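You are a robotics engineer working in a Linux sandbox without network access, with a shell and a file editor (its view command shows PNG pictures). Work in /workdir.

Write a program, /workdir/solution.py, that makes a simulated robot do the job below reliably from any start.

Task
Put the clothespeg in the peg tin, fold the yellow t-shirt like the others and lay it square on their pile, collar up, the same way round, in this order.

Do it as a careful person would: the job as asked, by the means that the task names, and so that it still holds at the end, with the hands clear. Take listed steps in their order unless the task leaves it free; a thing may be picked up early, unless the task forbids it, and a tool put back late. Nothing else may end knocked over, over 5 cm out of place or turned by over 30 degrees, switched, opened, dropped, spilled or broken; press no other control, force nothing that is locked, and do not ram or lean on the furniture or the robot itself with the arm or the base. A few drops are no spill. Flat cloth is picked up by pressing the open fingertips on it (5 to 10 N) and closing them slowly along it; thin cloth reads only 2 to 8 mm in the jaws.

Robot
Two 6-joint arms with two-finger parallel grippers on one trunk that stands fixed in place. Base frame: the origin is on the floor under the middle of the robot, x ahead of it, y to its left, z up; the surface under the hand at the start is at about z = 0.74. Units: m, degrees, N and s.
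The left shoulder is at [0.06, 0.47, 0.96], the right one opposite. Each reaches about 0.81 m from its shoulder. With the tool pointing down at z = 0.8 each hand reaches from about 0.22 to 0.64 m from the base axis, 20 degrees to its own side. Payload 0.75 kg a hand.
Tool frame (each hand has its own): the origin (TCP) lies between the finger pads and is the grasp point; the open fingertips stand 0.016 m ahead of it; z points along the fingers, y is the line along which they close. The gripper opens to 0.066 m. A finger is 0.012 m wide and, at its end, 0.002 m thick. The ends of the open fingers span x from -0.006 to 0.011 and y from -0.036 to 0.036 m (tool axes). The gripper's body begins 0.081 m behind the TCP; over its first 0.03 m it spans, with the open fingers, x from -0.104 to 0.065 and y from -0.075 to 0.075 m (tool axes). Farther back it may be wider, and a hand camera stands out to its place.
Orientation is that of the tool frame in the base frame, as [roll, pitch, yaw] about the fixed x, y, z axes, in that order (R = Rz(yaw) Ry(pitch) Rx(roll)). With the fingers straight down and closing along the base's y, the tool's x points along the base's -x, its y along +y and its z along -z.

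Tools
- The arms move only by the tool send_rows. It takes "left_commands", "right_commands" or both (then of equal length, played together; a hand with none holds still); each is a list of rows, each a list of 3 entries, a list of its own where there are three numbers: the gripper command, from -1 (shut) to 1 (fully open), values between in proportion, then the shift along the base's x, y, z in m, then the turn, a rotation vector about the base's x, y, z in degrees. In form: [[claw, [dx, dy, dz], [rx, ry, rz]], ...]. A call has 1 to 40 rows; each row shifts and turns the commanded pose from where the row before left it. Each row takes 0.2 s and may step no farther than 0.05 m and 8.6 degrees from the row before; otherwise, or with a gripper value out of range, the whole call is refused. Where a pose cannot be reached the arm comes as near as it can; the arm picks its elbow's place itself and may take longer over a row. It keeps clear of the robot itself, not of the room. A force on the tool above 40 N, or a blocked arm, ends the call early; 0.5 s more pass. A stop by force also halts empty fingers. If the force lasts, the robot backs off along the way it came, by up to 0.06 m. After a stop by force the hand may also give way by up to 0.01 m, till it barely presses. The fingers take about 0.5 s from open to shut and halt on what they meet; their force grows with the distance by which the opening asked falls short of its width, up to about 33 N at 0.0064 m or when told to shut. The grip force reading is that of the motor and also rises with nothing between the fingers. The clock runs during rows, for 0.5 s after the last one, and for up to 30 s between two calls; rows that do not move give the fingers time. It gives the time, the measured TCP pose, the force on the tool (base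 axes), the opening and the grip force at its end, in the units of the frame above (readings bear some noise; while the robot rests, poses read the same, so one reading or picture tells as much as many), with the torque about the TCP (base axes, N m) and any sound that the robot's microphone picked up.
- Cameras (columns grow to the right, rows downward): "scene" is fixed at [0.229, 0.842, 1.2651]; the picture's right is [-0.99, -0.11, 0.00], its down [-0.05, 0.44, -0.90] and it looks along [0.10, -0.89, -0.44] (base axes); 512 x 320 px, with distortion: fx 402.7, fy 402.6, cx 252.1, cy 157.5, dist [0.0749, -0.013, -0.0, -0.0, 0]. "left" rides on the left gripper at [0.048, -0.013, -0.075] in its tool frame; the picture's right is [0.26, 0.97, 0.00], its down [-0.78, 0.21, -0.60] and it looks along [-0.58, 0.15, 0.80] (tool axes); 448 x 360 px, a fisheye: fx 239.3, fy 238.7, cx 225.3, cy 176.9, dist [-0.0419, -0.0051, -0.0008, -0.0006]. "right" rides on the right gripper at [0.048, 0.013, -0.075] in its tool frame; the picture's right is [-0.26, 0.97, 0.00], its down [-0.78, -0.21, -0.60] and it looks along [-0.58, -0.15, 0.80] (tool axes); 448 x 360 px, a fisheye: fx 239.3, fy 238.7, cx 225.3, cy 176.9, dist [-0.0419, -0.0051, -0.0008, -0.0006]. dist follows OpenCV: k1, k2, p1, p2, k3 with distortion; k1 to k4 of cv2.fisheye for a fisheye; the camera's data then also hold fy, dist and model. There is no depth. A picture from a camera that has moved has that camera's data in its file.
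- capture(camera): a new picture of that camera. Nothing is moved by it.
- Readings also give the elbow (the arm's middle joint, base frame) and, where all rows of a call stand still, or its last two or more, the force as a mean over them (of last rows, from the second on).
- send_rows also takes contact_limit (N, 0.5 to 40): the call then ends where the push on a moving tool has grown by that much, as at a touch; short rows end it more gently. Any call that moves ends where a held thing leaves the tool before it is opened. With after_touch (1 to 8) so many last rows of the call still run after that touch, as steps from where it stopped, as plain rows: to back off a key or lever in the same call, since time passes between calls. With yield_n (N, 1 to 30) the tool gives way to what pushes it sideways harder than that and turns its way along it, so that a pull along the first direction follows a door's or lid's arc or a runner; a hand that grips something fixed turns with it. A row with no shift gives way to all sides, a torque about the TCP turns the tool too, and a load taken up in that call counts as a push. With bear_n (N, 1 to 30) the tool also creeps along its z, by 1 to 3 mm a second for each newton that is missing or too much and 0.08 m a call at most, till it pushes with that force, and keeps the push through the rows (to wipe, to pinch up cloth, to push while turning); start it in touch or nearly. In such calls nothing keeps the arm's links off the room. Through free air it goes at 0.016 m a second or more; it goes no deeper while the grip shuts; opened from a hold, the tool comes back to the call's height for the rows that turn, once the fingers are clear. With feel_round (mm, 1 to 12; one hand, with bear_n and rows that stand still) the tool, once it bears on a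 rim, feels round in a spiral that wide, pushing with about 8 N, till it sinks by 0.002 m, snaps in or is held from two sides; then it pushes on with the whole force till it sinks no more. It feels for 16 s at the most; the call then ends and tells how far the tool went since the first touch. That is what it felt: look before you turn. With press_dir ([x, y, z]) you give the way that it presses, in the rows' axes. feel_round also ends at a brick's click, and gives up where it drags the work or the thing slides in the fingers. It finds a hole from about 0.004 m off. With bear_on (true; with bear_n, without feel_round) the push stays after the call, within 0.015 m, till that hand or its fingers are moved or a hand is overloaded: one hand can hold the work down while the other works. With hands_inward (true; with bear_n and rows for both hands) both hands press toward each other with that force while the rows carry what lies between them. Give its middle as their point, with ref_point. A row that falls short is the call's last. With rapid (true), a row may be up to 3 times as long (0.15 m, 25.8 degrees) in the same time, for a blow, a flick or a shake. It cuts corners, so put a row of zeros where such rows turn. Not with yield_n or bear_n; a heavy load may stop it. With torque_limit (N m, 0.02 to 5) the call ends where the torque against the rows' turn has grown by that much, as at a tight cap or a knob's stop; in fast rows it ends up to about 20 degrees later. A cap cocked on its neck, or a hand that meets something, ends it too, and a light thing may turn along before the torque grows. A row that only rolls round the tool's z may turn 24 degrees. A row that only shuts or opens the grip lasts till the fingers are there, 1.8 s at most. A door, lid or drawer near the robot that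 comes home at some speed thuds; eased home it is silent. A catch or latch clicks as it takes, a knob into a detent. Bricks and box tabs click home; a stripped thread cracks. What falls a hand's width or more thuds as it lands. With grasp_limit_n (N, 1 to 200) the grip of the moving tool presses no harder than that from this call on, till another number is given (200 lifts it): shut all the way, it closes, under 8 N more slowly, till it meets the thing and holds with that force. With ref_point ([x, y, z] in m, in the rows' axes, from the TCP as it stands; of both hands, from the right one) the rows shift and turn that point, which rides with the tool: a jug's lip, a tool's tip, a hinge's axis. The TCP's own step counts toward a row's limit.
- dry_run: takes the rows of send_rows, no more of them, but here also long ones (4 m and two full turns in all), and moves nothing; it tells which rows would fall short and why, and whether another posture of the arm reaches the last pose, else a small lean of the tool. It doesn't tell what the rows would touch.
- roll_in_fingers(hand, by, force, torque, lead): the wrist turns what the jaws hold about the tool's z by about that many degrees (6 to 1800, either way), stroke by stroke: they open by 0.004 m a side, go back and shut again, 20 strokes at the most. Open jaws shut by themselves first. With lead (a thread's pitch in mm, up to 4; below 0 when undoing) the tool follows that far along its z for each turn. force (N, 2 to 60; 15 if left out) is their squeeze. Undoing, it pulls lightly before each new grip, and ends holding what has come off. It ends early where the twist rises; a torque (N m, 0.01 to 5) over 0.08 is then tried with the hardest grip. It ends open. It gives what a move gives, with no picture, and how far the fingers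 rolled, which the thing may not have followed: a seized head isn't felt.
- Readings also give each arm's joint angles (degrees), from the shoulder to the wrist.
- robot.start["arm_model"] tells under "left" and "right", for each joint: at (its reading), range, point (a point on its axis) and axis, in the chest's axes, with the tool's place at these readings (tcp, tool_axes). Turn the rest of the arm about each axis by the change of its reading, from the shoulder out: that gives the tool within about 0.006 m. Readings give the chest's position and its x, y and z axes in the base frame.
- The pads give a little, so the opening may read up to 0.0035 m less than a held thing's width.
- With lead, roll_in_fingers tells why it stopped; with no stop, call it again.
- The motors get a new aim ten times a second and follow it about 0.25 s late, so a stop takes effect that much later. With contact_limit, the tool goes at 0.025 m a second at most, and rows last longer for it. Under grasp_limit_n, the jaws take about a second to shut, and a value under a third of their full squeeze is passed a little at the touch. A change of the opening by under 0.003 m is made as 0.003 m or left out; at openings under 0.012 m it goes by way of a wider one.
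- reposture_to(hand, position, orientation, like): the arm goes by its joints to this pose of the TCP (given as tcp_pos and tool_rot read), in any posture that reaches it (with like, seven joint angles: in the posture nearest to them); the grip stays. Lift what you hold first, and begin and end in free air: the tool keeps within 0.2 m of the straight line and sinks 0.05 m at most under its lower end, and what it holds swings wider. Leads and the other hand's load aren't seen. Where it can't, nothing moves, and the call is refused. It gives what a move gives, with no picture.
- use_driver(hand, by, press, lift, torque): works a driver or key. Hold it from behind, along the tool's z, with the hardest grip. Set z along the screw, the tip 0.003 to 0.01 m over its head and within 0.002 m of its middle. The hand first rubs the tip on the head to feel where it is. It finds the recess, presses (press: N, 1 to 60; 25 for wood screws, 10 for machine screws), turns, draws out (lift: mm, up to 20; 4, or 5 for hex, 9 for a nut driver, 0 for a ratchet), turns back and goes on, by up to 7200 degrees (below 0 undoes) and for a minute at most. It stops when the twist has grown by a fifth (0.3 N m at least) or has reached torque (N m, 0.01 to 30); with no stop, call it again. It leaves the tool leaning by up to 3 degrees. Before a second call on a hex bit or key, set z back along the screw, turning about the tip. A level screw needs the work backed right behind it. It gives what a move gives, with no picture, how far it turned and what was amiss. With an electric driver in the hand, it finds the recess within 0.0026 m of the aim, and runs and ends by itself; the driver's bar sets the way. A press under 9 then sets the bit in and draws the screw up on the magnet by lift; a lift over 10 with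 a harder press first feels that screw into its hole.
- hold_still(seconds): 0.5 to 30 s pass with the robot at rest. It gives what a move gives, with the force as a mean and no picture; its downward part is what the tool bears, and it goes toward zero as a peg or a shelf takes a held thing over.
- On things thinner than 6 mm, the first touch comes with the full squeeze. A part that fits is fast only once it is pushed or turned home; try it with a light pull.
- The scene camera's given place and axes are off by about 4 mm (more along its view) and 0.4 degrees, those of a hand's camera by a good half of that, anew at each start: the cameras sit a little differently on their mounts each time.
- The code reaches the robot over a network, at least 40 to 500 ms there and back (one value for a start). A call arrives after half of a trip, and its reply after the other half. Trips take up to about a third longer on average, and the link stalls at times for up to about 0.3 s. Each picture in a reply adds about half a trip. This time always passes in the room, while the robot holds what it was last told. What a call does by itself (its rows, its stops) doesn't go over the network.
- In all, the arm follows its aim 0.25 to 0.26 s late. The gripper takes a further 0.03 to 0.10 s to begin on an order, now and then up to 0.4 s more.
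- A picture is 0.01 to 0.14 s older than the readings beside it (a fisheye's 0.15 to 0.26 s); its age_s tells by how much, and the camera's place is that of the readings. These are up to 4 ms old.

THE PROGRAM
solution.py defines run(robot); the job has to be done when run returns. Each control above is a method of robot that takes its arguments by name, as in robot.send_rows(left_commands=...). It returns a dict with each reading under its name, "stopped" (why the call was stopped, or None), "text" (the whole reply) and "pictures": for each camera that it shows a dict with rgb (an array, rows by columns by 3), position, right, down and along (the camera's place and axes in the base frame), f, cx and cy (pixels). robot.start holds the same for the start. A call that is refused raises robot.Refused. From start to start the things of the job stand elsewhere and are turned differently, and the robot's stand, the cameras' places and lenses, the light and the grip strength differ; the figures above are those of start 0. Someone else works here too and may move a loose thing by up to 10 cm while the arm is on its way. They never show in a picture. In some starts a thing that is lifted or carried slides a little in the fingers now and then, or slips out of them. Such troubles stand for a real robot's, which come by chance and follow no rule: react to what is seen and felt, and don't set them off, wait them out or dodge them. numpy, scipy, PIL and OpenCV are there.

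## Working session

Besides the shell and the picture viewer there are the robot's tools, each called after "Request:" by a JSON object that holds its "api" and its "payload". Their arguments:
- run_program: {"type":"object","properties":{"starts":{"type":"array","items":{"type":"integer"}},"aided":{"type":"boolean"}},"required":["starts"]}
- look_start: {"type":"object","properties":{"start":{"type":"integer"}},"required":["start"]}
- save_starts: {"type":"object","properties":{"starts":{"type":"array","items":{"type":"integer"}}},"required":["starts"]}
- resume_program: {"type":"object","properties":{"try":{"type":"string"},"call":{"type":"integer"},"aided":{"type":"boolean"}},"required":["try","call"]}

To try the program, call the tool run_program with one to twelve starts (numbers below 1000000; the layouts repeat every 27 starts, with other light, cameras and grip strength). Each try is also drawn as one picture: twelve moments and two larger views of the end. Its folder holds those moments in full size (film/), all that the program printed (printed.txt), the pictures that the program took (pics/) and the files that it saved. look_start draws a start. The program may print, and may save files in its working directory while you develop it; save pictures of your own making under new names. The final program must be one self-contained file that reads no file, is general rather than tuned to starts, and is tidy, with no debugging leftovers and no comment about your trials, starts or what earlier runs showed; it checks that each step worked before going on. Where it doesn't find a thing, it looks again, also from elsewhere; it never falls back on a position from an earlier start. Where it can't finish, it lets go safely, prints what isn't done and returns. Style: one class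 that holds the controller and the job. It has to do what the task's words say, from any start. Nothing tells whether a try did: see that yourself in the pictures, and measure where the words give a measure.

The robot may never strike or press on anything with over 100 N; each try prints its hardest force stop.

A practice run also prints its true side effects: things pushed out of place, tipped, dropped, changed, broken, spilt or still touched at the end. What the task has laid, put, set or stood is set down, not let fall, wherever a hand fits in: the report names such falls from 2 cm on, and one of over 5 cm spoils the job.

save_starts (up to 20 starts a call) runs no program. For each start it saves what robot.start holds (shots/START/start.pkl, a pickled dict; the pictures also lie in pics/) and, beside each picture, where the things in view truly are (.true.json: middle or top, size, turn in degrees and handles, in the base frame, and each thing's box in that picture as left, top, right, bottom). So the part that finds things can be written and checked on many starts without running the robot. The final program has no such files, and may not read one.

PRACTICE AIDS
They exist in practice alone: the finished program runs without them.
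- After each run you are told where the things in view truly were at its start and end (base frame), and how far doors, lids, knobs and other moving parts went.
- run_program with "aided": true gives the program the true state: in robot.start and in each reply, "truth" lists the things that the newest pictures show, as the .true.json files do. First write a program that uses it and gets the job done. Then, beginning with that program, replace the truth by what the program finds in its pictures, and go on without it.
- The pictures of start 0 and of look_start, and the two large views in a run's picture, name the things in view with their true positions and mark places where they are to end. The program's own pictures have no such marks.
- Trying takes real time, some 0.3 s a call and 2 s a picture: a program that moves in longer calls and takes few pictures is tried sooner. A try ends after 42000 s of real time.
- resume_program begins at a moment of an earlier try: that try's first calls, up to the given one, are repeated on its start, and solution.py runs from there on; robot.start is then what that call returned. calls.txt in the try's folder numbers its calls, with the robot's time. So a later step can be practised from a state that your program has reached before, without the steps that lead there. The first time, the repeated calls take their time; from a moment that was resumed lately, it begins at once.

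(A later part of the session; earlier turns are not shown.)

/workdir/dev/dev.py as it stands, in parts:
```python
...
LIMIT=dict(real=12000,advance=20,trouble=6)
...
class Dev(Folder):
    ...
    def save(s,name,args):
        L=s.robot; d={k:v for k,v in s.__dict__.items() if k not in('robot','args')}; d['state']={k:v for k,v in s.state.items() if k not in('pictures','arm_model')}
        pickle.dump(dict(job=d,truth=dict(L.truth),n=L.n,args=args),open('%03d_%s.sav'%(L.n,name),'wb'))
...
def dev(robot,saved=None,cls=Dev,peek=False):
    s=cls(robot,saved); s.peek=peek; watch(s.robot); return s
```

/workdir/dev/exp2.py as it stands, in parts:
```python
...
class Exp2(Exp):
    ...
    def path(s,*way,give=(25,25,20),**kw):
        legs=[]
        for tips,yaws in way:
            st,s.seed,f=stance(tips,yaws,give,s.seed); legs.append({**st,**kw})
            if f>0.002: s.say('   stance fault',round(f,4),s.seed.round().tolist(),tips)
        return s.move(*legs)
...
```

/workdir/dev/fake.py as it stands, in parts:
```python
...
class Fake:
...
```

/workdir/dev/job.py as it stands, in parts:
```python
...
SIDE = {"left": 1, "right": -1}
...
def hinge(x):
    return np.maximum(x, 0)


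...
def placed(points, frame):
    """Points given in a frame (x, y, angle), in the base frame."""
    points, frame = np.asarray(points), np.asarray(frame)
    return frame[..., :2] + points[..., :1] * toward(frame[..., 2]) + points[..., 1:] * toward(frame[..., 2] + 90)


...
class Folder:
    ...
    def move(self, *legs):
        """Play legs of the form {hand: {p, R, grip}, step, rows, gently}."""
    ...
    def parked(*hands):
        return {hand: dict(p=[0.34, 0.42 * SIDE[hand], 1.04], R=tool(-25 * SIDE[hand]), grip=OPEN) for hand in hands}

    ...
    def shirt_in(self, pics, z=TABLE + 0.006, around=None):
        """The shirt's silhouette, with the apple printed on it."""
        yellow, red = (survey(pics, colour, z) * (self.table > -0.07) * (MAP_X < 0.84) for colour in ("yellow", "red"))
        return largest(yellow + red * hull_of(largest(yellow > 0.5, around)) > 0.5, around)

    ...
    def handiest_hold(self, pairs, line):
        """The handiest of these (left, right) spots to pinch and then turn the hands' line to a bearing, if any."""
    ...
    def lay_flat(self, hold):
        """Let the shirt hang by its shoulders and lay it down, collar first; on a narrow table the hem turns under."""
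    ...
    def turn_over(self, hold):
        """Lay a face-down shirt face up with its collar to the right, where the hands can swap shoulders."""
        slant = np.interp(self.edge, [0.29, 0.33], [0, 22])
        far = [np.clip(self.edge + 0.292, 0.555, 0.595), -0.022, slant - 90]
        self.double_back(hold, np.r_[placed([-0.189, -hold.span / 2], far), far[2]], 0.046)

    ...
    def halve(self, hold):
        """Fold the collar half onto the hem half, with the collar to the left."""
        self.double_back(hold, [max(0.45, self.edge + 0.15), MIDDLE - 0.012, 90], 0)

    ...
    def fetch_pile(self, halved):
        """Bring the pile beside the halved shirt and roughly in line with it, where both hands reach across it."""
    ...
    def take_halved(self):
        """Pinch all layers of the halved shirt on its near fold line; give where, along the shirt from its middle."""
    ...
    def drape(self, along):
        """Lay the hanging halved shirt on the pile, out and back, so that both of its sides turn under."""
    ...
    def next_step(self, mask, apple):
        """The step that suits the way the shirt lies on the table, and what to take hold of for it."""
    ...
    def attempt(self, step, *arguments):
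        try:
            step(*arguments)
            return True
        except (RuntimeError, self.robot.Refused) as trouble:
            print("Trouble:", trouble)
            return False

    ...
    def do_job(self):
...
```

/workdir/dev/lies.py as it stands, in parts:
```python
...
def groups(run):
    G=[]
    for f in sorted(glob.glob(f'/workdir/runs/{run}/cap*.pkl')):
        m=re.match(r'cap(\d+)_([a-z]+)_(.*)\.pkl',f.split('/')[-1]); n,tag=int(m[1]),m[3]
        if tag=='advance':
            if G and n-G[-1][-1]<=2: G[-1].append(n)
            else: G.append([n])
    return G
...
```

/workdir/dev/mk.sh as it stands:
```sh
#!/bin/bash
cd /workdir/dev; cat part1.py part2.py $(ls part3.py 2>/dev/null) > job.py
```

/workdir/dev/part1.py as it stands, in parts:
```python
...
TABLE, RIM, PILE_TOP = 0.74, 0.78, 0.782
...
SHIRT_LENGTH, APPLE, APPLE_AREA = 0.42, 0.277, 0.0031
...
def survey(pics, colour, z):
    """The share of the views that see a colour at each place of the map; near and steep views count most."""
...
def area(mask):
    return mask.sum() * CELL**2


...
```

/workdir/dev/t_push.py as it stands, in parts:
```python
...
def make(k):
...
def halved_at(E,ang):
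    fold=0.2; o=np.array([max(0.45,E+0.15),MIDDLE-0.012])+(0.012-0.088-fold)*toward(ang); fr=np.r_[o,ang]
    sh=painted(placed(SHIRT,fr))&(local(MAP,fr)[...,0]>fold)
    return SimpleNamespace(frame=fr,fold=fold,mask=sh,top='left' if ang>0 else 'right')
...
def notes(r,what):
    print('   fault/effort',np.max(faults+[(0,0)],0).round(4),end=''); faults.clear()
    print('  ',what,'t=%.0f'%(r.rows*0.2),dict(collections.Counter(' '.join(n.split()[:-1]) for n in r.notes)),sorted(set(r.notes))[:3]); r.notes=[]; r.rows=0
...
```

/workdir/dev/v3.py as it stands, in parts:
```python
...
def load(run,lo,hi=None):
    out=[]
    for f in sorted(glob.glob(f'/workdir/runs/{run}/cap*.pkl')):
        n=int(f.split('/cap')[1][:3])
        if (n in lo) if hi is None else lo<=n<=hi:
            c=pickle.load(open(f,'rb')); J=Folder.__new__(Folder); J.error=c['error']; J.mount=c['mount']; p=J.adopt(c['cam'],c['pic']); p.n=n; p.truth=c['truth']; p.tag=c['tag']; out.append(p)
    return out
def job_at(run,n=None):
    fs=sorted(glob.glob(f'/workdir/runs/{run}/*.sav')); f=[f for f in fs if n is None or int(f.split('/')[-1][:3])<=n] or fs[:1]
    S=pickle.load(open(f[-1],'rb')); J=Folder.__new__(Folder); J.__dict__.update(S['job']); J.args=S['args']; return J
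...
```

```bash
cd /workdir/dev; diff part3_v3.py part3.py; diff part2_v3.py part2.py
```

```text
14c14
<         self.openings, self.layings, self.crosswise = 0, 0, False
---
>         self.openings, self.layings, self.last_step = 0, 0, None
585a586,592
>     def reopen(self, mask):
>         self.open_out(self.take_end(mask), True)
> 
>     def spread_crosswise(self, hold):
>         self.pinch(hold.spots, hold.yaws, 0.055)
>         self.spread(0.42)
> 
587c594
<         """The handiest way to pinch one of these pairs of spots and then turn the hands' line to a bearing, if any."""
---
>         """The handiest of these (left, right) spots to pinch and then turn the hands' line to a bearing, if any."""
589,591c596,597
<         for pair, order in product(pairs, (1, -1)):
<             spots = dict(zip(SIDE, pair[::order]))
<             present = bearing(spots["left"] - spots["right"])
---
>         for left, right in pairs:
>             spots, present = {"left": left, "right": right}, bearing(left - right)
593c599
<             if abs(wrap(present - 90)) > 115 or not all(self.can_pinch(hand, spots[hand]) for hand in SIDE):
---
>             if max(abs(wrap(present - 90)), abs(turn)) > 120 or not all(map(self.can_pinch, SIDE, (left, right))):
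598,599c604,605
<                 choices.append(SimpleNamespace(cost=plan.effort + abs(turn) / 60, spots=spots, yaws=yaws, order=order,
<                                                span=length(spots["left"] - spots["right"]) + 0.005))
---
>                 choices.append(SimpleNamespace(cost=plan.effort + abs(turn) / 60, spots=spots, yaws=yaws,
>                                                span=length(left - right) + 0.005))
615,618c621,622
<     # ------------------------------------------------------------ folding
< 
<     def halve(self, hold, angle, shorter):
<         """Let the shirt hang by its shoulders and lay it down, out and back, with the collar half on the hem half."""
---
>     def double_back(self, hold, frame, extra):
>         """Lay the shirt down by its shoulders, out and back along a frame; the upper part is longer by twice extra."""
620,621c624,625
<             middle = [max(0.45, self.edge + 0.15), MIDDLE - 0.012] + (along - 0.088) * toward(angle)
<             return {hand: at(middle + [SIDE[hand] * hold.span / 2, 0], TABLE + height) for hand in SIDE}
---
>             line = hold.span * toward(wrap(frame[2] + 90, 180))
>             return {hand: at(placed([along, 0], frame) + SIDE[hand] * line / 2, TABLE + height) for hand in SIDE}
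624,627c628,631
<         self.hoist(pair(0.17, 0.43))
<         self.carry(pair(0.215, 0.402))
<         self.lower(pair(0.135, 0.352), pair(0.01 - shorter, 0.238 - shorter), pair(-0.009 - shorter, 0.22 - shorter))
<         self.carry(pair(0.1 - 1.5 * shorter, 0.145 - shorter / 2), pair(0.197 - 2 * shorter, 0.024), step=0.035)
---
>         self.hoist(pair(0.082, 0.43))
>         self.carry(pair(0.127, 0.402))
>         self.lower(pair(0.047, 0.352), pair(extra - 0.084, 0.232 + extra), pair(extra - 0.103, 0.214 + extra))
>         self.carry(pair(0.003 + 1.5 * extra, 0.142 + extra / 2), pair(0.097 + 2 * extra, 0.024), step=0.035)
630c634,646
<     def read_halved(self, angle):
---
>     def turn_over(self, hold):
>         """Lay a face-down shirt face up with its collar to the right, where the hands can swap shoulders."""
>         slant = np.interp(self.edge, [0.29, 0.33], [0, 22])
>         far = [np.clip(self.edge + 0.292, 0.555, 0.595), -0.022, slant - 90]
>         self.double_back(hold, np.r_[placed([-0.189, -hold.span / 2], far), far[2]], 0.046)
> 
>     # ------------------------------------------------------------ folding
> 
>     def halve(self, hold):
>         """Fold the collar half onto the hem half, with the collar to the left."""
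>         self.double_back(hold, [max(0.45, self.edge + 0.15), MIDDLE - 0.012, 90], 0)
> 
>     def read_halved(self):
635c651,653
<         frame, fold = fit_halved(mask, MAP[apple].mean(0), angle)
---
>         frame, fold = fit_halved(mask, MAP[apple].mean(0), 90)
>         along, across = local(MAP[mask], frame).T
>         flap = across[abs(along - fold - 0.012) < 0.006].max(initial=0) - SIDE_FOLD
637c655,656
<         return SimpleNamespace(frame=frame, fold=fold, mask=mask, top="left" if angle > 0 else "right")
---
>         self.expect(flap > 0.048, "the near side is too short to turn under")
>         return SimpleNamespace(frame=frame, fold=fold, mask=mask)
641,642d659
<         lead = 0.07 if halved.top == "left" else -0.085
< 
644c661
<             reach = np.maximum(*(radius("left", placed([lead, side], frames)) for side in (0.09, -0.09)))
---
>             reach = np.maximum(*(radius("left", placed([0.07, side], frames)) for side in (0.09, -0.09)))
650c667
<     def take_halved(self, angle):
---
>     def take_halved(self):
653,657c670,674
<             halved = self.read_halved(angle)
<             along = {hand: SHIRT_LENGTH - inset if hand == halved.top else halved.fold + 0.025 for hand in SIDE}
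<             spots = {hand: placed([along[hand], SIDE[halved.top] * SIDE_FOLD], halved.frame) for hand in SIDE}
<             yaws = dict.fromkeys(SIDE, wrap(halved.frame[2] + 90, 180) - 90)
<             if self.attempt(self.pinch, spots, yaws, 0.06, 1) and self.width(halved.top) > 0.0034:
---
>             halved = self.read_halved()
>             along = {"left": SHIRT_LENGTH - inset, "right": halved.fold + 0.025}
>             spots = {hand: placed([along[hand], SIDE_FOLD], halved.frame) for hand in SIDE}
>             yaws = dict.fromkeys(SIDE, halved.frame[2] - 180)
>             if self.attempt(self.pinch, spots, yaws, 0.06, 1) and self.width("left") > 0.0034:
663c680
<     def drape(self, along, far):
---
>     def drape(self, along):
666c683
<             return {hand: at(placed([along[hand] - 0.005 * far * SIDE[hand], far * ahead], self.things["pile"].frame),
---
>             return {hand: at(placed([along[hand] + 0.005 * SIDE[hand], -ahead], self.things["pile"].frame),
693c710,711
<         faults = {"its edges are off the pile's": abs(edges - np.outer([-0.5, 0.5], PILE_SIZE)).max() > 0.022,
---
>         beyond = edges * [[-1], [1]] - PILE_SIZE / 2
>         faults = {"its edges are off the pile's": beyond.max() > 0.017 or beyond.min() < -0.022,
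705c723
<     def finish(self, angle):
---
>     def finish(self):
708,709c726,727
<         self.fetch_pile(self.read_halved(angle))
<         self.drape(self.take_halved(angle), -np.sign(angle))
---
>         self.fetch_pile(self.read_halved())
>         self.drape(self.take_halved())
740a759
>             self.layings, self.last_step = 0, None
746,768c765,788
<         apple = mask & (survey(pics, "red", TABLE + 0.006) > 0.5)
<         lie = read_lie(mask, apple)
<         shoulders = lie.overlap > 0.75 and find_shoulders(lie, apple)
<         ready = shoulders and self.layings > 0 and lies_open(mask, shoulders)
<         hold = shoulders and self.layings < (5 if ready else 3) and self.handiest_hold(
<             [shoulders.spots], 0 if ready else 90)
<         crosswise = not hold and not self.crosswise and lie.overlap > 0.75 and self.handiest_hold(diagonals(lie), 90)
<         self.layings, self.crosswise = self.layings + 1 if hold else 0, bool(crosswise)
<         if hold and ready:
<             face_up = area(apple) > 0.5 * APPLE_AREA
<             angle = hold.order * (-90 if face_up else 90)
<             self.halve(hold, angle, 0.006 if face_up else 0.014)
<             self.layings = 0
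<             self.finish(angle)
<             return True
<         if hold:
<             self.lay_flat(hold)
<         elif crosswise:
<             self.pinch(crosswise.spots, crosswise.yaws, 0.055)
<             self.spread(0.42)
<         else:
<             self.open_out(self.take_end(mask), True)
<         return False
---
>         step, hold = self.next_step(mask, mask & (survey(pics, "red", TABLE + 0.006) > 0.5))
>         self.layings = 1 + self.layings if step == self.lay_flat else int(step == self.turn_over)
>         self.last_step = step
>         step(hold)
>         if step == self.halve:
>             self.finish()
>         return step == self.halve
> 
>     def next_step(self, mask, apple):
>         """The step that suits the way the shirt lies on the table, and what to take hold of for it."""
>         lie, face_up = read_lie(mask, apple), area(apple) > 0.3 * APPLE_AREA
>         plain = lie.overlap > 0.75 and self.last_step != self.halve
>         shoulders, choices = plain and find_shoulders(lie, apple), []
>         if shoulders and self.layings and (not face_up or lies_open(mask, shoulders)):
>             choices.append((self.halve if face_up else self.turn_over, [shoulders.spots], 0))
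>         if shoulders and self.layings < 4:
>             choices.append((self.lay_flat, [shoulders.spots], 90))
>         if plain and self.last_step != self.spread_crosswise:
>             choices.append((self.spread_crosswise, diagonals(lie), 90))
>         for step, pairs, line in choices:
>             hold = self.handiest_hold(pairs, line)
>             if hold:
>                 return step, hold
>         return self.reopen, mask
787c807
<         for _ in range(30):
---
>         for _ in range(40):
79c79
<             yield [grip_at(lie.mask, corner)[0] for corner in seen]
---
>             yield from permutations(grip_at(lie.mask, corner)[0] for corner in seen)
88c88
<     """The frame that suits the collar's outline and a spot just inside the rim of each shoulder, if they show."""
---
>     """The frame that suits the collar's outline and, for each hand, a spot on a shoulder's rim, if these show."""
92c92
<     lines = [placed(np.linspace([0.012, across], [-0.045, across], 30), frame) for across in SHOULDER[1] * np.r_[1, -1]]
---
>     lines = [placed(np.linspace([0.012, across], [-0.045, across], 30), frame) for across in SHOULDER[1] * np.r_[-1, 1]]
```

```bash
cd /workdir/dev; cat fake.py; cat t_push.py; cat dev.py; cat mklog.py; cat v3.py
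```

```text
"""A kinematic stand-in: follows rows exactly; checks row limits and notes joint extremes."""
import sys,pickle,json; sys.path.insert(0,'/workdir/dev')
from job import *
class Refused(Exception): pass
class Fake:
    Refused=Refused
    def __init__(s,k=0):
        s.start=pickle.load(open(f'/workdir/shots/{k}/start.pkl','rb')); s.state=dict(s.start)
        s.q={h:np.radians(np.delete(s.start[h+'_joint angles'],2)) for h in SIDE}; s.pose={h:forward(h,s.q[h]) for h in SIDE}; s.rows=0; s.notes=[]; s.things=[]
    def balls(s,h):
        p,R=s.pose[h]; return np.r_[np.c_[HAND_BALLS[:,:3]@R.T+p,HAND_BALLS[:,3]],np.c_[np.linspace(p-R[:,2]*HAND,elbow(h,s.q[h]),8),np.full(8,0.033)]]
    def send_rows(s,**kw):
        n=len(next(iter(kw.values()))); assert n<=40; s.rows+=n+2.5
        for i in range(n):
            for h in SIDE:
                if h+'_commands' not in kw: continue
                g,d,r=kw[h+'_commands'][i]; assert length(np.array(d))<=0.05 and length(np.array(r))<=8.6 and abs(g)<=1,(g,d,r)
                p,R=s.pose[h]; s.pose[h]=p,R=p+d,Rotation.from_rotvec(r,degrees=True).as_matrix()@R
                q=inverse(h,p,R); jump=np.degrees(abs(q-s.q[h])).max(); s.q[h]=q; q=np.degrees(q)
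                if strain(h,p,R)>0.004: s.notes.append('%s strain %.3f'%(h,strain(h,p,R)))
                if jump>35: s.notes.append('%s jump %.0f'%(h,jump))
                if q[4]<12: s.notes.append('%s q5 %.0f'%(h,q[4]))
                if abs(q[5])>175: s.notes.append('%s q6 %.0f'%(h,q[5]))
                if abs(q[3])>120: s.notes.append('%s q4 %.0f'%(h,q[3]))
                s.state[h+'_joint angles']=np.insert(q,2,0).tolist(); s.state[h+'_gripper_width']=max(0.004,(g+1)*0.033)
            a,b=s.balls('left'),s.balls('right'); gap=np.min(length(a[:,None,:3]-b[:,:3])-a[:,None,3]-b[:,3])
            if gap<0.005: s.notes.append('gap %.3f'%gap)
            for h,B in zip(SIDE,(a,b)):
                for box in (STAND,*s.things):
                    d=min(distance_to(box,B[2:])-B[2:,3])
                    if d<0.003: s.notes.append('%s box%.2f %.3f'%(h,box.top,d))
                if min(B[2:,2]-B[2:,3])<TABLE+0.003: s.notes.append('%s table'%h)
        s.state.update(stopped=None,text=''); return dict(s.state)
    def capture(s,camera): return dict(pictures={camera:s.start['pictures'][camera]})
def _rep(s,hand,position,orientation,like):
    p=np.array(position)-[0,0,SAG]; R=Rotation.from_euler('xyz',orientation,degrees=True).as_matrix(); s.pose[hand]=(p,R); s.q[hand]=inverse(hand,p,R)
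    s.state[hand+'_joint angles']=np.insert(np.degrees(s.q[hand]),2,0).tolist(); s.state.update(stopped=None,text=''); return dict(s.state)
Fake.reposture_to=_rep
from fake import *
import glob,time,collections
def layout(k):
    T={}
    for f in glob.glob(f'/workdir/shots/{k}/pics/*.true.json'):
        for t in json.load(open(f))['things']: T[t['name']]=t
    return T
L={3:((.466,-.482,3),(.711,-.341,-73),.324),26:((.377,-.443,5),(.607,-.356,-82),.224)}
def lay(k):
    if k in L: return L[k]
    T=layout(k); g,t=T['folded green t-shirt'],T.get('wash tin',T.get('peg tin'))
    return (*g['centre'][:2],g['yaw']+90),(*t.get('top',t.get('centre'))[:2],t['yaw']),{8:.372,12:.212,2:.24,5:.22,7:.26,6:.264}.get(k,.275)
def make(k):
    pile,tin,E=lay(k); r=Fake(k); J=Folder(r)
    J.things={'pile':block(pile,FOLDED,PILE_TOP),'tin':block(tin,TIN,RIM+0.005),'tray':block([0.45,0.535,0],TRAY,RIM)}
    J.table=depth_in(painted(np.array([[E,-0.76],[0.95,-0.76],[0.95,0.63],[E,0.63]]))); J.edge=E
    J.homes={'pile':J.things['pile'].frame.copy()}; r.things=[J.things['tin'],J.things['tray']]
    def find(near): J.things['pile'].frame=near; print('.',end='')
    J.find_pile=find
    J.move(J.parked(*SIDE)); r.notes=[]
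    return J,r
def halved_at(E,ang):
    fold=0.2; o=np.array([max(0.45,E+0.15),MIDDLE-0.012])+(0.012-0.088-fold)*toward(ang); fr=np.r_[o,ang]
    sh=painted(placed(SHIRT,fr))&(local(MAP,fr)[...,0]>fold)
    return SimpleNamespace(frame=fr,fold=fold,mask=sh,top='left' if ang>0 else 'right')
import job
_st=job.stance; faults=[]
def st(*a,**k):
    r=_st(*a,**k); faults.append((r.fault,r.effort)); return r
job.stance=st
def notes(r,what):
    print('   fault/effort',np.max(faults+[(0,0)],0).round(4),end=''); faults.clear()
    print('  ',what,'t=%.0f'%(r.rows*0.2),dict(collections.Counter(' '.join(n.split()[:-1]) for n in r.notes)),sorted(set(r.notes))[:3]); r.notes=[]; r.rows=0
if __name__=='__main__':
  for k in map(int,sys.argv[1:]):
    for ang in (90,-90):
        J,r=make(k); print(k,ang,J.homes['pile'],J.things['tin'].frame,J.edge)
        halved=halved_at(J.edge,ang); J.read_halved=lambda a:halved
        t=time.time(); near=max(0.345,J.edge+0.06); sh=SimpleNamespace(spots=np.array([[near,0.05-0.127],[near,0.05+0.127]]))
        try:
            hold=J.handiest_hold([sh.spots],0); J.halve(hold,ang,0.006); notes(r,'halve'); J.move(J.parked(*SIDE)); r.notes=[]
            J.fetch_pile(halved); notes(r,'fetch %s'%J.things['pile'].frame.round(2)); r.things.append(J.things['pile']); J.drape(J.take_halved(ang),-np.sign(ang)); notes(r,'drape'); r.things.pop(); J.overhang=np.zeros(2); J.move(J.parked('left')); J.return_pile(); notes(r,'back')
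        except RuntimeError as e: print('   FAIL',e)
        print('   cpu %.0f'%(time.time()-t),flush=True)
"""Development wrapper: logs, keeps pictures and checkpoints."""
import sys, time, pickle, os, shutil, traceback, functools
sys.path.insert(0,'/workdir/dev')
import job
from job import *
class Enough(BaseException): pass
LIMIT=dict(real=12000,advance=20,trouble=6)
class Link:
    def __init__(s,robot):
        s.r=robot; s.start=robot.start; s.Refused=robot.Refused; s.n=0; s.truth={}; s.f=open('log.txt','w'); s.note(robot.start); s.tags=['']; s.job=None; s.last=robot.start; s.t0=time.time(); s.shown={}; s.count={}
    @property
    def tag(s): return '.'.join(s.tags[-2:]).strip('.')
    def note(s,r):
        for t in r.get('truth',[]) or []: s.truth[t['name']]=t
    def say(s,*a): print(*a,file=s.f,flush=True)
    def send_rows(s,**kw):
        if time.time()-s.t0>LIMIT['real']: raise SystemError('time limit')
        t=time.time(); L=s.last=s.r.send_rows(**kw); s.n+=1; s.note(L); hands=[h for h in SIDE if h+'_commands' in kw]
        line='#%d %s [%.1f s, %d rows, real %.0f/%.0f] %s'%(s.n,s.tag,L['clock'],len(kw[hands[0]+'_commands']),time.time()-t,time.time()-s.t0,L['stopped'] or '')
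        for h in hands:
            J=s.job; p,R=forward(h,np.radians(np.delete(L[h+'_joint angles'],2))+J.error[h][:6])
            line+=' | %s %s e%s lean %.0f F%s w%.1f'%(h[0],J.aim[h].p.round(3).tolist(),((p-J.aim[h].p)*1000).round().astype(int).tolist(),np.degrees(np.arccos(-R[2,2])),np.round(L[h+'_contact_force']).astype(int).tolist(),L[h+'_gripper_width']*1000)
        extra=[l for l in L['text'].split('\n') if not l.startswith(('clock','left_','right_','chest','left joints','right joints'))]
        s.say(line.replace(', ',','),*extra); return L
    def reposture_to(s,**kw):
        s.n+=1; s.say('#%d reposture'%s.n,kw['hand']); s.last=s.r.reposture_to(**kw); return s.last
    def capture(s,camera):
        r=s.r.capture(camera=camera); s.n+=1; s.note(r)
        pickle.dump(dict(cam=camera,tag=s.tag,pic=r['pictures'][camera],error=s.job.error,mount=s.job.mount,state={k:v for k,v in s.last.items() if k not in('pictures','text','arm_model')},truth=dict(s.truth)),open('cap%03d_%s_%s.pkl'%(s.n,camera,s.tag),'wb'))
        return r
    def __getattr__(s,k): return getattr(s.r,k)
def short(x):
    if isinstance(x,np.ndarray): return str(np.round(x,3).tolist()) if x.size<=12 else 'arr%s'%(x.shape,)
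    if isinstance(x,(float,np.floating)): return '%.3f'%x
    if isinstance(x,SimpleNamespace): return 'pic' if hasattr(x,'rgb') else '<'+' '.join('%s=%s'%(k,short(v)) for k,v in vars(x).items())+'>'
    if isinstance(x,dict): return '{'+' '.join('%s:%s'%(k,short(v)) for k,v in x.items())+'}'
    if isinstance(x,(list,tuple)): return 'pics%d'%len(x) if x and hasattr(x[0],'rgb') else '['+' '.join(map(short,x))+']'
    return 'fn' if callable(x) else str(x)
STEPS='take_stock stow_peg grasp_peg deliver_peg make_room shift_tray find_pile push return_pile lift_heap take_end trail open_out spread regain pat take_off lay_flat halve read_halved fetch_pile take_halved lay_aside drape advance finish set_down pinch hoist tauten verify'.split()
NOTED='calibrate tray_in tin_in pile_in peg_in handiest_hold flaws'.split()
SAVED='make_room advance finish fetch_pile take_halved drape return_pile'.split()
PEEK={'hoist','tauten'}
class Dev(Folder):
    def __init__(s,robot,saved=None):
        L=Link(robot); L.job=s; shutil.copy('/workdir/dev/job.py','job.py')
        if saved:
            S=pickle.load(open(saved,'rb')); s.__dict__.update(S['job']); L.truth.update(S['truth']); L.n=S['n']; s.robot=L; L.last=s.state; s.args=S['args']
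        else: Folder.__init__(s,L)
    def save(s,name,args):
        L=s.robot; d={k:v for k,v in s.__dict__.items() if k not in('robot','args')}; d['state']={k:v for k,v in s.state.items() if k not in('pictures','arm_model')}
        pickle.dump(dict(job=d,truth=dict(L.truth),n=L.n,args=args),open('%03d_%s.sav'%(L.n,name),'wb'))
    def truths(s):
        L=s.robot
        for n,t in L.truth.items():
            if n.split()[-1] in('pot','spool') or L.shown.get(n)==str(t.get('centre'))+str(t.get('yaw')) and 'folded' not in n: continue
            L.shown[n]=str(t.get('centre'))+str(t.get('yaw'))
            L.say('      true',n,*[str(t[k]).replace(' ','') for k in ('centre','yaw','own_corners','neck','top_z','lies_open') if k in t])
def traced(name,step):
    f=getattr(Folder,name)
    @functools.wraps(f)
    def g(s,*a,**k):
        L=s.robot
        if step:
            if name in SAVED: s.save(name,a)
            if name in('advance','set_down'):
                L.count[name]=L.count.get(name,0)+1
                if L.count.get('advance',0)>LIMIT['advance'] or L.count.get('set_down',0)>LIMIT['trouble']: raise SystemError('step limit')
            L.say(' '*len(L.tags)+'>',name,short(list(a)) if a else ''); L.tags.append(name)
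        t=time.process_time()
        try:
            r=f(s,*a,**k)
            if r is not None or not step: L.say(' '*len(L.tags)+'=',name,short(r),'(cpu %.1f)'%(time.process_time()-t))
            if name in PEEK and getattr(s,'peek',False): s.shoot('scene')
            if name in('take_stock','find_pile','shift_tray','stow_peg','read_halved','flaws'): s.truths()
            if name=='calibrate': L.say('   errors',*[np.degrees(s.error[h][:6]).round(1) for h in SIDE])
            return r
        except RuntimeError as e:
            L.say(' '*len(L.tags)+'!',name,e); raise
        finally:
            if step: L.tags.pop()
    return g
for n in STEPS+NOTED:
    if hasattr(Folder,n): setattr(Dev,n,traced(n,n in STEPS))
def watch(L):
    for name in ('read_lie','best_push','lies_open','find_shoulders'):
        def g(*a,f=getattr(job,name),name=name,**k):
            t=time.process_time(); r=f(*a,**k)
            L.say('     ',name,[(r.hand,short(r.path[0]),short(r.path[-1])),round(r.toil,1)] if name=='best_push' else short(r),'(cpu %.1f)'%(time.process_time()-t)); return r
        setattr(job,name,g)
def dev(robot,saved=None,cls=Dev,peek=False):
    s=cls(robot,saved); s.peek=peek; watch(s.robot); return s
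"""job.py plus the logging wrapper, in one file"""
j=open('/workdir/dev/job.py').read(); d=open('/workdir/dev/dev.py').read()
j=j[:j.index('def run(robot):')]
d=d.replace("sys.path.insert(0,'/workdir/dev')\nimport job\nfrom job import *\n","").replace("; shutil.copy('/workdir/dev/job.py','job.py')","")
d=d.replace("f=getattr(job,name)","f=globals()[name]").replace("setattr(job,name,g)","globals()[name]=g").replace("LIMIT=dict(real=12000,advance=20,trouble=6)","LIMIT=dict(real=40000,advance=99,trouble=99)")
open('/workdir/solution.py','w').write(j+d+"\n\ndef run(robot):\n    dev(robot).do_job()\n")
import sys,glob,pickle,time; sys.path.insert(0,'/workdir/dev')
from job import *
def load(run,lo,hi=None):
    out=[]
    for f in sorted(glob.glob(f'/workdir/runs/{run}/cap*.pkl')):
        n=int(f.split('/cap')[1][:3])
        if (n in lo) if hi is None else lo<=n<=hi:
            c=pickle.load(open(f,'rb')); J=Folder.__new__(Folder); J.error=c['error']; J.mount=c['mount']; p=J.adopt(c['cam'],c['pic']); p.n=n; p.truth=c['truth']; p.tag=c['tag']; out.append(p)
    return out
def job_at(run,n=None):
    fs=sorted(glob.glob(f'/workdir/runs/{run}/*.sav')); f=[f for f in fs if n is None or int(f.split('/')[-1][:3])<=n] or fs[:1]
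    S=pickle.load(open(f[-1],'rb')); J=Folder.__new__(Folder); J.__dict__.update(S['job']); J.args=S['args']; return J
class View:
    """top view: x up, y left"""
    def __init__(s,pics,z=TABLE+0.005,xr=(0.2,0.8),yr=(-0.3,0.5),res=0.0016,frame=(0,0,0)):
        s.x1,s.y1,s.res=xr[1],yr[1],res; X,Y=np.meshgrid(np.arange(xr[1],xr[0],-res),np.arange(yr[1],yr[0],-res),indexing='ij'); s.G=np.stack([X,Y],-1); P=at(placed(s.G,frame),z); acc=0; W=1e-12
        for p in pics:
            p.colours=p.colours or colours(p); uv=project(p,P).astype(np.float32); r=lambda im: cv2.remap(np.asarray(im,np.float32),uv[...,0],uv[...,1],cv2.INTER_LINEAR)
            v=P-p.position; d=length(v); w=((r(p.colours['clear'])>0.99)+1e-4)*(r(np.ones(p.rgb.shape[:2]))>0.99)*(v@p.R[:,2]>0.3*d)*(v[...,2]**6/d**8)**2
            acc=acc+w[...,None]*r(p.rgb); W=W+w
        s.im=np.ascontiguousarray(np.clip(acc/W[...,None]*1.15,0,255).astype(np.uint8)[...,::-1])
    def px(s,p): return int(round((s.y1-p[1])/s.res)),int(round((s.x1-p[0])/s.res))
    def poly(s,P,c=(0,0,255),closed=True): cv2.polylines(s.im,[np.array([s.px(p) for p in P],np.int32)],closed,c,1,cv2.LINE_AA); return s
    def dot(s,p,c=(255,0,0),r=3): cv2.circle(s.im,s.px(p),r,c,-1); return s
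    def mask(s,m,c=(255,255,255)):
        M=lookup(m.astype(np.float32),s.G)>0.5; s.im[M&~ndimage.binary_erosion(M)]=c; return s
    def text(s,t,y=16): cv2.putText(s.im,t,(4,y),0,0.5,(255,255,255),1,cv2.LINE_AA); return s
def sheet(ims,cols=3,name='m'):
    ims=[getattr(i,'im',i) for i in ims]; h=max(i.shape[0] for i in ims); w=max(i.shape[1] for i in ims)
    ims=[np.pad(i,((0,h-i.shape[0]+2),(0,w-i.shape[1]+2),(0,0))) for i in ims]; ims+=[0*ims[0]]*(-len(ims)%cols)
    cv2.imwrite(f'/workdir/dev/out/{name}.png',np.vstack([np.hstack(ims[i:i+cols]) for i in range(0,len(ims),cols)]))
def raw(p):
    im=np.ascontiguousarray(p.rgb[...,::-1]); cv2.putText(im,'%d %s'%(p.n,p.tag[-22:]),(4,16),0,0.5,(255,255,255),1,cv2.LINE_AA); return im
```

```bash
cd /workdir/dev; cat > t_turn.py <<'EOF'
from t_push import *
import job
def spots_of(frame):
    return placed([[0.378,-0.127],[0.378,0.127]],frame)
for k in map(int,sys.argv[1:]):
    J,r=make(k); E=J.edge; print(k,'edge',E,'pile',J.homes['pile'].round(2))
    slack=hinge(E-0.295); near=0.345+slack+0.01
    fr=np.r_[near+0.378,0.05,180]
    tips=[]
    oc=J.carry
    def carry(*way,**kw):
        tips.extend(way); return oc(*way,**kw)
    J.carry=carry
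    try:
        hold=J.handiest_hold([spots_of(fr)],0); print('  hold',hold and round(hold.cost,2))
        J.halve(hold); notes(r,'halve'); print('    ',[(t['left'].round(3).tolist()) for t in tips[-6:]]); J.move(J.parked(*SIDE)); r.notes=[]
        J.turn_over(hold); notes(r,'turn'); print('    ',[(t['left'].round(3).tolist()) for t in tips[-6:]], tips[-1]['right'].round(3)); J.move(J.parked(*SIDE)); r.notes=[]
        L,R=tips[-1]['left'][:2],tips[-1]['right'][:2]
        for d in ([0,0],[0.015,0],[-0.015,0],[0,0.02],[0,-0.02]):
            hold=J.handiest_hold([(R+d,L+d)],90); print('  swapped',d,hold and round(hold.cost,2))
        hold=J.handiest_hold([(R,L)],90)
        if hold: J.lay_flat(hold); notes(r,'lay'); J.move(J.parked(*SIDE)); r.notes=[]
        halved=halved_at(E,90); J.read_halved=lambda:halved
        J.fetch_pile(halved); notes(r,'fetch %s'%J.things['pile'].frame.round(2)); r.things.append(J.things['pile']); J.drape(J.take_halved()); notes(r,'drape')
    except RuntimeError as e: print('   FAIL',e)
EOF
for k in 26 0 3 8 20 22; do (python3 t_turn.py $k > out/turn$k.txt 2>&1 &) ; done; sleep 100; cat out/turn{26,0,3,8,20,22}.txt
```

```text
26 edge 0.224 pile [ 0.38 -0.44  5.  ]
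  hold 1.5
   fault/effort [1.0000e-04 3.7222e+00]   halve t=20 {} []
     [[0.58, 0.215, 1.142], [0.58, 0.135, 1.092], [0.58, 0.004, 0.972], [0.58, -0.015, 0.958], [0.58, 0.091, 0.882], [0.58, 0.185, 0.764]]
   fault/effort [2.0000e-04 2.9287e+00]   turn t=21 {} []
     [[0.555, 0.04, 1.142], [0.555, 0.12, 1.092], [0.555, 0.205, 1.018], [0.555, 0.224, 1.004], [0.555, 0.095, 0.905], [0.555, -0.022, 0.764]] [ 0.296 -0.022  0.764]
  swapped [0, 0] 2.98
  swapped [0.015, 0] 3.44
  swapped [-0.015, 0] 3.15
  swapped [0, 0.02] 3.8
  swapped [0, -0.02] 2.65
   fault/effort [4.0000e-04 4.9218e+00]   lay t=20 {} []
.....   fault/effort [0.    0.381]   fetch [  0.4   -0.16 110.42] t=55 {} []
   fault/effort [1.0000e-04 2.3454e+00]   drape t=19 {} []
Traceback (most recent call last):
  File "/workdir/dev/t_turn.py", line 6, in <module>
    J,r=make(k); E=J.edge; print(k,'edge',E,'pile',J.homes['pile'].round(2))
        ~~~~^^^
  File "/workdir/dev/t_push.py", line 14, in make
    pile,tin,E=lay(k); r=Fake(k); J=Folder(r)
               ~~~^^^
  File "/workdir/dev/t_push.py", line 12, in lay
    return (*g['centre'][:2],g['yaw']+90),(*t.get('top',t.get('centre'))[:2],t['yaw']),{8:.372,12:.212,2:.24,5:.22,7:.26,6:.264}.get(k,.275)
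                                            ^^^^^
AttributeError: 'NoneType' object has no attribute 'get'
3 edge 0.324 pile [ 0.47 -0.48  3.  ]
  hold 1.5
   fault/effort [2.0000e-04 3.9424e+00]   halve t=20 {} []
     [[0.603, 0.215, 1.142], [0.603, 0.135, 1.092], [0.603, 0.004, 0.972], [0.603, -0.015, 0.958], [0.603, 0.091, 0.882], [0.603, 0.185, 0.764]]
   fault/effort [1.0000e-04 2.6844e+00]   turn t=20 {} []
     [[0.575, 0.037, 1.142], [0.549, 0.113, 1.092], [0.522, 0.193, 1.018], [0.516, 0.211, 1.004], [0.557, 0.089, 0.905], [0.595, -0.022, 0.764]] [ 0.35  -0.105  0.764]
  swapped [0, 0] 5.09
  swapped [0.015, 0] 5.6
  swapped [-0.015, 0] None
  swapped [0, 0.02] 4.72
  swapped [0, -0.02] 5.99
   fault/effort [5.0000e-04 4.5798e+00]   lay t=19 {} []
....   fault/effort [0.     0.5793]   fetch [  0.44  -0.17 115.3 ] t=44 {} []
   fault/effort [1.0000e-04 2.5537e+00]   drape t=19 {} []
8 edge 0.372 pile [ 0.51 -0.32 -1.  ]
  hold 1.5
   fault/effort [1.600e-03 4.469e+00]   halve t=21 {} []
     [[0.652, 0.215, 1.142], [0.652, 0.135, 1.092], [0.652, 0.004, 0.972], [0.652, -0.015, 0.959], [0.652, 0.091, 0.882], [0.652, 0.185, 0.764]]
   fault/effort [1.0000e-04 2.6451e+00]   turn t=20 {} []
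     [[0.572, 0.035, 1.142], [0.542, 0.11, 1.092], [0.51, 0.188, 1.018], [0.503, 0.206, 1.005], [0.551, 0.086, 0.905], [0.595, -0.022, 0.764]] [ 0.355 -0.119  0.764]
  swapped [0, 0] None
  swapped [0.015, 0] None
  swapped [-0.015, 0] None
  swapped [0, 0.02] None
  swapped [0, -0.02] None
......   fault/effort [1.000e-04 7.746e-01]   fetch [  0.46  -0.17 123.33] t=70 {} []
   fault/effort [1.0000e-04 3.0744e+00]   drape t=16 {} []
20 edge 0.275 pile [ 0.44 -0.24  5.  ]
  hold 1.5
   fault/effort [1.0000e-04 3.7222e+00]   halve t=21 {} []
     [[0.58, 0.215, 1.142], [0.58, 0.135, 1.092], [0.58, 0.004, 0.972], [0.58, -0.015, 0.958], [0.58, 0.091, 0.882], [0.58, 0.185, 0.764]]
   fault/effort [1.0000e-04 3.0318e+00]   turn t=21 {} []
     [[0.567, 0.04, 1.142], [0.567, 0.12, 1.092], [0.567, 0.205, 1.018], [0.567, 0.224, 1.005], [0.567, 0.095, 0.905], [0.567, -0.022, 0.764]] [ 0.308 -0.022  0.764]
  swapped [0, 0] 3.37
  swapped [0.015, 0] 3.88
  swapped [-0.015, 0] 2.94
  swapped [0, 0.02] 4.23
  swapped [0, -0.02] 2.77
   fault/effort [8.0000e-04 4.9211e+00]   lay t=21 {} []
....   fault/effort [1.000e-04 6.212e-01]   fetch [  0.42  -0.17 114.15] t=46 {} []
   fault/effort [1.0000e-04 2.3627e+00]   drape t=19 {} []
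Traceback (most recent call last):
  File "/workdir/dev/t_turn.py", line 6, in <module>
    J,r=make(k); E=J.edge; print(k,'edge',E,'pile',J.homes['pile'].round(2))
        ~~~~^^^
  File "/workdir/dev/t_push.py", line 14, in make
    pile,tin,E=lay(k); r=Fake(k); J=Folder(r)
               ~~~^^^
  File "/workdir/dev/t_push.py", line 12, in lay
    return (*g['centre'][:2],g['yaw']+90),(*t.get('top',t.get('centre'))[:2],t['yaw']),{8:.372,12:.212,2:.24,5:.22,7:.26,6:.264}.get(k,.275)
                                            ^^^^^
AttributeError: 'NoneType' object has no attribute 'get'
```

```bash
cd /workdir/dev; cat lies.py; ls ../runs | tail -14; ls ../runs/030_start237 | head -80; nproc
```

```text
"""top views of every look_down with the reading"""
from v3 import *
import re
def groups(run):
    G=[]
    for f in sorted(glob.glob(f'/workdir/runs/{run}/cap*.pkl')):
        m=re.match(r'cap(\d+)_([a-z]+)_(.*)\.pkl',f.split('/')[-1]); n,tag=int(m[1]),m[3]
        if tag=='advance':
            if G and n-G[-1][-1]<=2: G[-1].append(n)
            else: G.append([n])
    return G
def show(run,which=None,res=0.0021):
    out=[]; G=groups(run); J=job_at(run,G[0][0])
    for ns in (G[1:] if which is None else [g for g in G if any(abs(g[0]-w)<=3 for w in which)]):
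        P=load(run,ns); t=P[-1].truth.get('yellow t-shirt',{}); m=J.shirt_in(P); ap=m&(survey(P,'red',TABLE+0.006)>0.5); lie=read_lie(m,ap); sh=find_shoulders(lie,ap)
        V=View(P,z=TABLE+0.006,xr=(0.22,0.82),yr=(-0.28,0.42),res=res).text('%s %d %.2f ov%.2f'%(run[4:],ns[0],t.get('lies_open',0),lie.overlap))
        V.poly(lying_at(dense(SHIRT,0.02),lie.frame,lie.crease),(0,0,255))
        for i,c in enumerate(t.get('own_corners',[])): V.dot(c,(255,0,0) if i<2 else (0,0,255),2)
        if 'neck' in t: V.dot(t['neck'],(0,0,0),2)
        if sh:
            for s in sh.spots: V.dot(s,(0,160,0),3)
        out.append(V)
    return out
if __name__=='__main__':
    ims=[]
    for a in sys.argv[1:]:
        run,_,w=a.partition(':'); ims+=show(run,[int(x) for x in w.split(',')] if w else None)
    sheet(ims,4)
029_start84
029_start89
030_start216
030_start217
030_start220
030_start222
030_start229
030_start230
030_start231
030_start235
030_start236
030_start237
030_start238
030_start239
053_make_room.sav
069_advance.sav
106_advance.sav
133_advance.sav
147_advance.sav
161_advance.sav
177_finish.sav
184_fetch_pile.sav
312_take_halved.sav
323_drape.sav
335_advance.sav
350_advance.sav
361_return_pile.sav
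419_advance.sav
440_advance.sav
475_advance.sav
492_advance.sav
506_advance.sav
522_finish.sav
529_fetch_pile.sav
745_take_halved.sav
756_drape.sav
767_return_pile.sav
calls.txt
cap006_left_take_stock.pkl
cap007_right_take_stock.pkl
cap009_left_take_stock.pkl
cap010_right_take_stock.pkl
cap012_left_take_stock.pkl
cap013_right_take_stock.pkl
cap015_left_take_stock.pkl
cap016_right_take_stock.pkl
cap018_left_take_stock.pkl
cap019_right_take_stock.pkl
cap020_scene_take_stock.pkl
cap022_right_stow_peg.pkl
cap024_right_stow_peg.pkl
cap026_left_stow_peg.grasp_peg.pkl
cap033_left_stow_peg.pkl
cap034_right_stow_peg.pkl
cap036_left_stow_peg.pkl
cap037_right_stow_peg.pkl
cap038_scene_stow_peg.pkl
cap040_right_stow_peg.pkl
cap042_right_stow_peg.pkl
cap044_right_stow_peg.grasp_peg.pkl
cap051_right_stow_peg.pkl
cap053_right_stow_peg.pkl
cap055_right_make_room.find_pile.pkl
cap057_right_make_room.find_pile.pkl
cap059_left_make_room.shift_tray.pkl
cap061_left_make_room.shift_tray.pkl
cap067_left_make_room.shift_tray.pkl
cap069_left_make_room.shift_tray.pkl
cap071_left_advance.pkl
cap072_right_advance.pkl
cap074_left_advance.pkl
cap075_right_advance.pkl
cap076_scene_advance.pkl
cap078_left_advance.take_off.pkl
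cap080_left_advance.take_off.pkl
cap086_right_take_off.open_out.pkl
cap088_right_take_off.open_out.pkl
cap095_left_take_off.open_out.pkl
cap097_left_take_off.open_out.pkl
cap108_left_advance.pkl
cap109_right_advance.pkl
cap111_left_advance.pkl
cap112_right_advance.pkl
cap113_scene_advance.pkl
cap121_left_advance.open_out.pkl
cap123_left_advance.open_out.pkl
cap135_left_advance.pkl
cap136_right_advance.pkl
cap138_left_advance.pkl
cap139_right_advance.pkl
cap140_scene_advance.pkl
cap149_left_advance.pkl
cap150_right_advance.pkl
cap152_left_advance.pkl
2
```

```bash
cd /workdir/dev; cat > t_next.py <<'EOF'
from lies import *
for run in sys.argv[1:]:
    log=open(f'/workdir/runs/{run}/log.txt').read().split('\n')
    G=groups(run); out=[]
    for ns in G[1:]:
        J=job_at(run,ns[0]); J.last_step=J.spread_crosswise if J.crosswise else None
        P=load(run,ns); m=J.shirt_in(P); ap=m&(survey(P,'red',TABLE+0.006)>0.5)
        J.things['pile'].frame=J.homes['pile']
        step,hold=J.next_step(m,ap)
        nxt=[l for l in log if l.startswith('#') and l.split()[0][1:].isdigit() and ns[-1]<int(l.split()[0][1:])<ns[-1]+6]
        out.append('%d L%d ap%.1f %s<-%s'%(ns[0],J.layings,area(ap)/APPLE_AREA,step.__name__,nxt[0].split()[1] if nxt else ''))
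    print(run,*out,sep='\n   ',flush=True)
EOF
(python3 t_next.py 030_start216 030_start217 030_start220 030_start222 030_start229 030_start230 > out/n1.txt 2>&1 &); python3 t_next.py 030_start231 030_start235 030_start236 030_start237 030_start238 030_start239 > out/n2.txt 2>&1; sleep 15; cat out/n1.txt out/n2.txt
```

```text
030_start216
   107 L0 ap1.1 lay_flat<-lay_flat.pinch
   121 L1 ap1.1 halve<-halve.pinch
030_start217
   134 L0 ap1.0 lay_flat<-lay_flat.pinch
   148 L1 ap1.1 lay_flat<-lay_flat.pinch
   162 L2 ap1.0 lay_flat<-lay_flat.pinch
   176 L3 ap1.1 halve<-halve.pinch
030_start220
   109 L0 ap0.9 lay_flat<-lay_flat.pinch
   123 L1 ap1.0 halve<-halve.pinch
   222 L0 ap1.3 reopen<-advance.take_off
   243 L0 ap1.3 reopen<-advance.take_off
   258 L0 ap0.0 reopen<-advance.find_pile
   360 L0 ap0.9 lay_flat<-lay_flat.pinch
   374 L1 ap1.0 halve<-halve.pinch
030_start222
   108 L0 ap0.5 lay_flat<-lay_flat.pinch
   122 L1 ap0.9 halve<-halve.pinch
030_start229
   108 L0 ap1.0 spread_crosswise<-advance.pinch
   122 L0 ap1.0 reopen<-advance.take_end
   147 L0 ap0.0 lay_flat<-lay_flat.pinch
   161 L1 ap0.0 reopen<-advance.take_end
   187 L0 ap0.0 spread_crosswise<-advance.pinch
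   205 L0 ap0.4 lay_flat<-lay_flat.pinch
   219 L1 ap1.2 halve<-halve.pinch
030_start230
   108 L0 ap0.0 reopen<-advance.take_end
   135 L0 ap0.0 spread_crosswise<-advance.pinch
   148 L0 ap0.0 reopen<-advance.take_end
   173 L0 ap0.0 lay_flat<-lay_flat.pinch
   187 L1 ap0.0 turn_over<-halve.pinch
030_start231
   134 L0 ap1.1 lay_flat<-lay_flat.pinch
   148 L1 ap1.0 lay_flat<-lay_flat.pinch
   162 L2 ap1.0 halve<-halve.pinch
030_start235
   115 L0 ap1.0 lay_flat<-lay_flat.pinch
   129 L1 ap1.1 lay_flat<-lay_flat.pinch
   143 L2 ap1.1 halve<-halve.pinch
030_start236
   108 L0 ap0.9 lay_flat<-lay_flat.pinch
   122 L1 ap1.0 lay_flat<-lay_flat.pinch
   136 L2 ap0.8 lay_flat<-lay_flat.pinch
   150 L3 ap1.0 halve<-halve.pinch
030_start237
   108 L0 ap0.0 reopen<-advance.take_end
   135 L0 ap0.0 lay_flat<-lay_flat.pinch
   149 L1 ap0.0 turn_over<-lay_flat.pinch
   163 L2 ap0.0 turn_over<-halve.pinch
   337 L0 ap1.5 reopen<-advance.take_off
   352 L0 ap0.0 reopen<-advance.find_pile
   421 L0 ap0.0 reopen<-advance.take_end
   442 L0 ap0.1 reopen<-advance.take_end
   477 L0 ap0.0 spread_crosswise<-advance.pinch
   494 L0 ap0.0 lay_flat<-lay_flat.pinch
   508 L1 ap0.0 turn_over<-halve.pinch
030_start238
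   109 L0 ap0.0 reopen<-advance.take_end
   134 L0 ap0.0 spread_crosswise<-advance.pinch
   152 L0 ap0.0 reopen<-advance.take_end
   178 L0 ap0.0 lay_flat<-lay_flat.pinch
   192 L1 ap0.0 turn_over<-halve.pinch
030_start239
   109 L0 ap1.0 lay_flat<-lay_flat.pinch
   123 L1 ap1.0 halve<-halve.pinch
```

```bash
cd /workdir/dev; python3 - <<'EOF'
s=open('dev.py').read()
s=s.replace("if k not in('robot','args')}","if k not in('robot','args','last_step')}")
s=s.replace("take_off lay_flat halve","take_off lay_flat turn_over reopen spread_crosswise halve")
open('dev.py','w').write(s)
EOF
./mk.sh; cat > ../solution.py <<'EOF'
import sys; sys.path.insert(0,'/workdir/dev')
from dev import *
LIMIT.update(real=7500,advance=14,trouble=6)
class Test(Dev):
    forced=False
    def next_step(s,mask,apple):
        step,hold=Dev.next_step(s,mask,apple)
        if step==s.halve and not s.forced: step=s.turn_over
        if step==s.turn_over: s.forced=True
        return step,hold
    def finish(s):
        s.attempt(s.read_halved); raise Enough
def run(robot):
    try: dev(robot,cls=Test).do_job()
    except (Enough,SystemError) as e: print('stopped',e)
EOF
mkdir -p /tmp/t && cd /tmp/t && python3 - <<'EOF'
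import sys; sys.path.insert(0,'/workdir'); sys.path.insert(0,'/workdir/dev')
import solution, fake
r=fake.Fake(0); osr=r.send_rows
def sr(**k):
    d=osr(**k); d['clock']=0; return d
r.send_rows=sr
J=solution.dev(r,cls=solution.Test); J.last_step=J.halve; J.save('x',()); print(J.last_step==J.halve, J.last_step==J.lay_flat)
EOF
```

```text
True False
```

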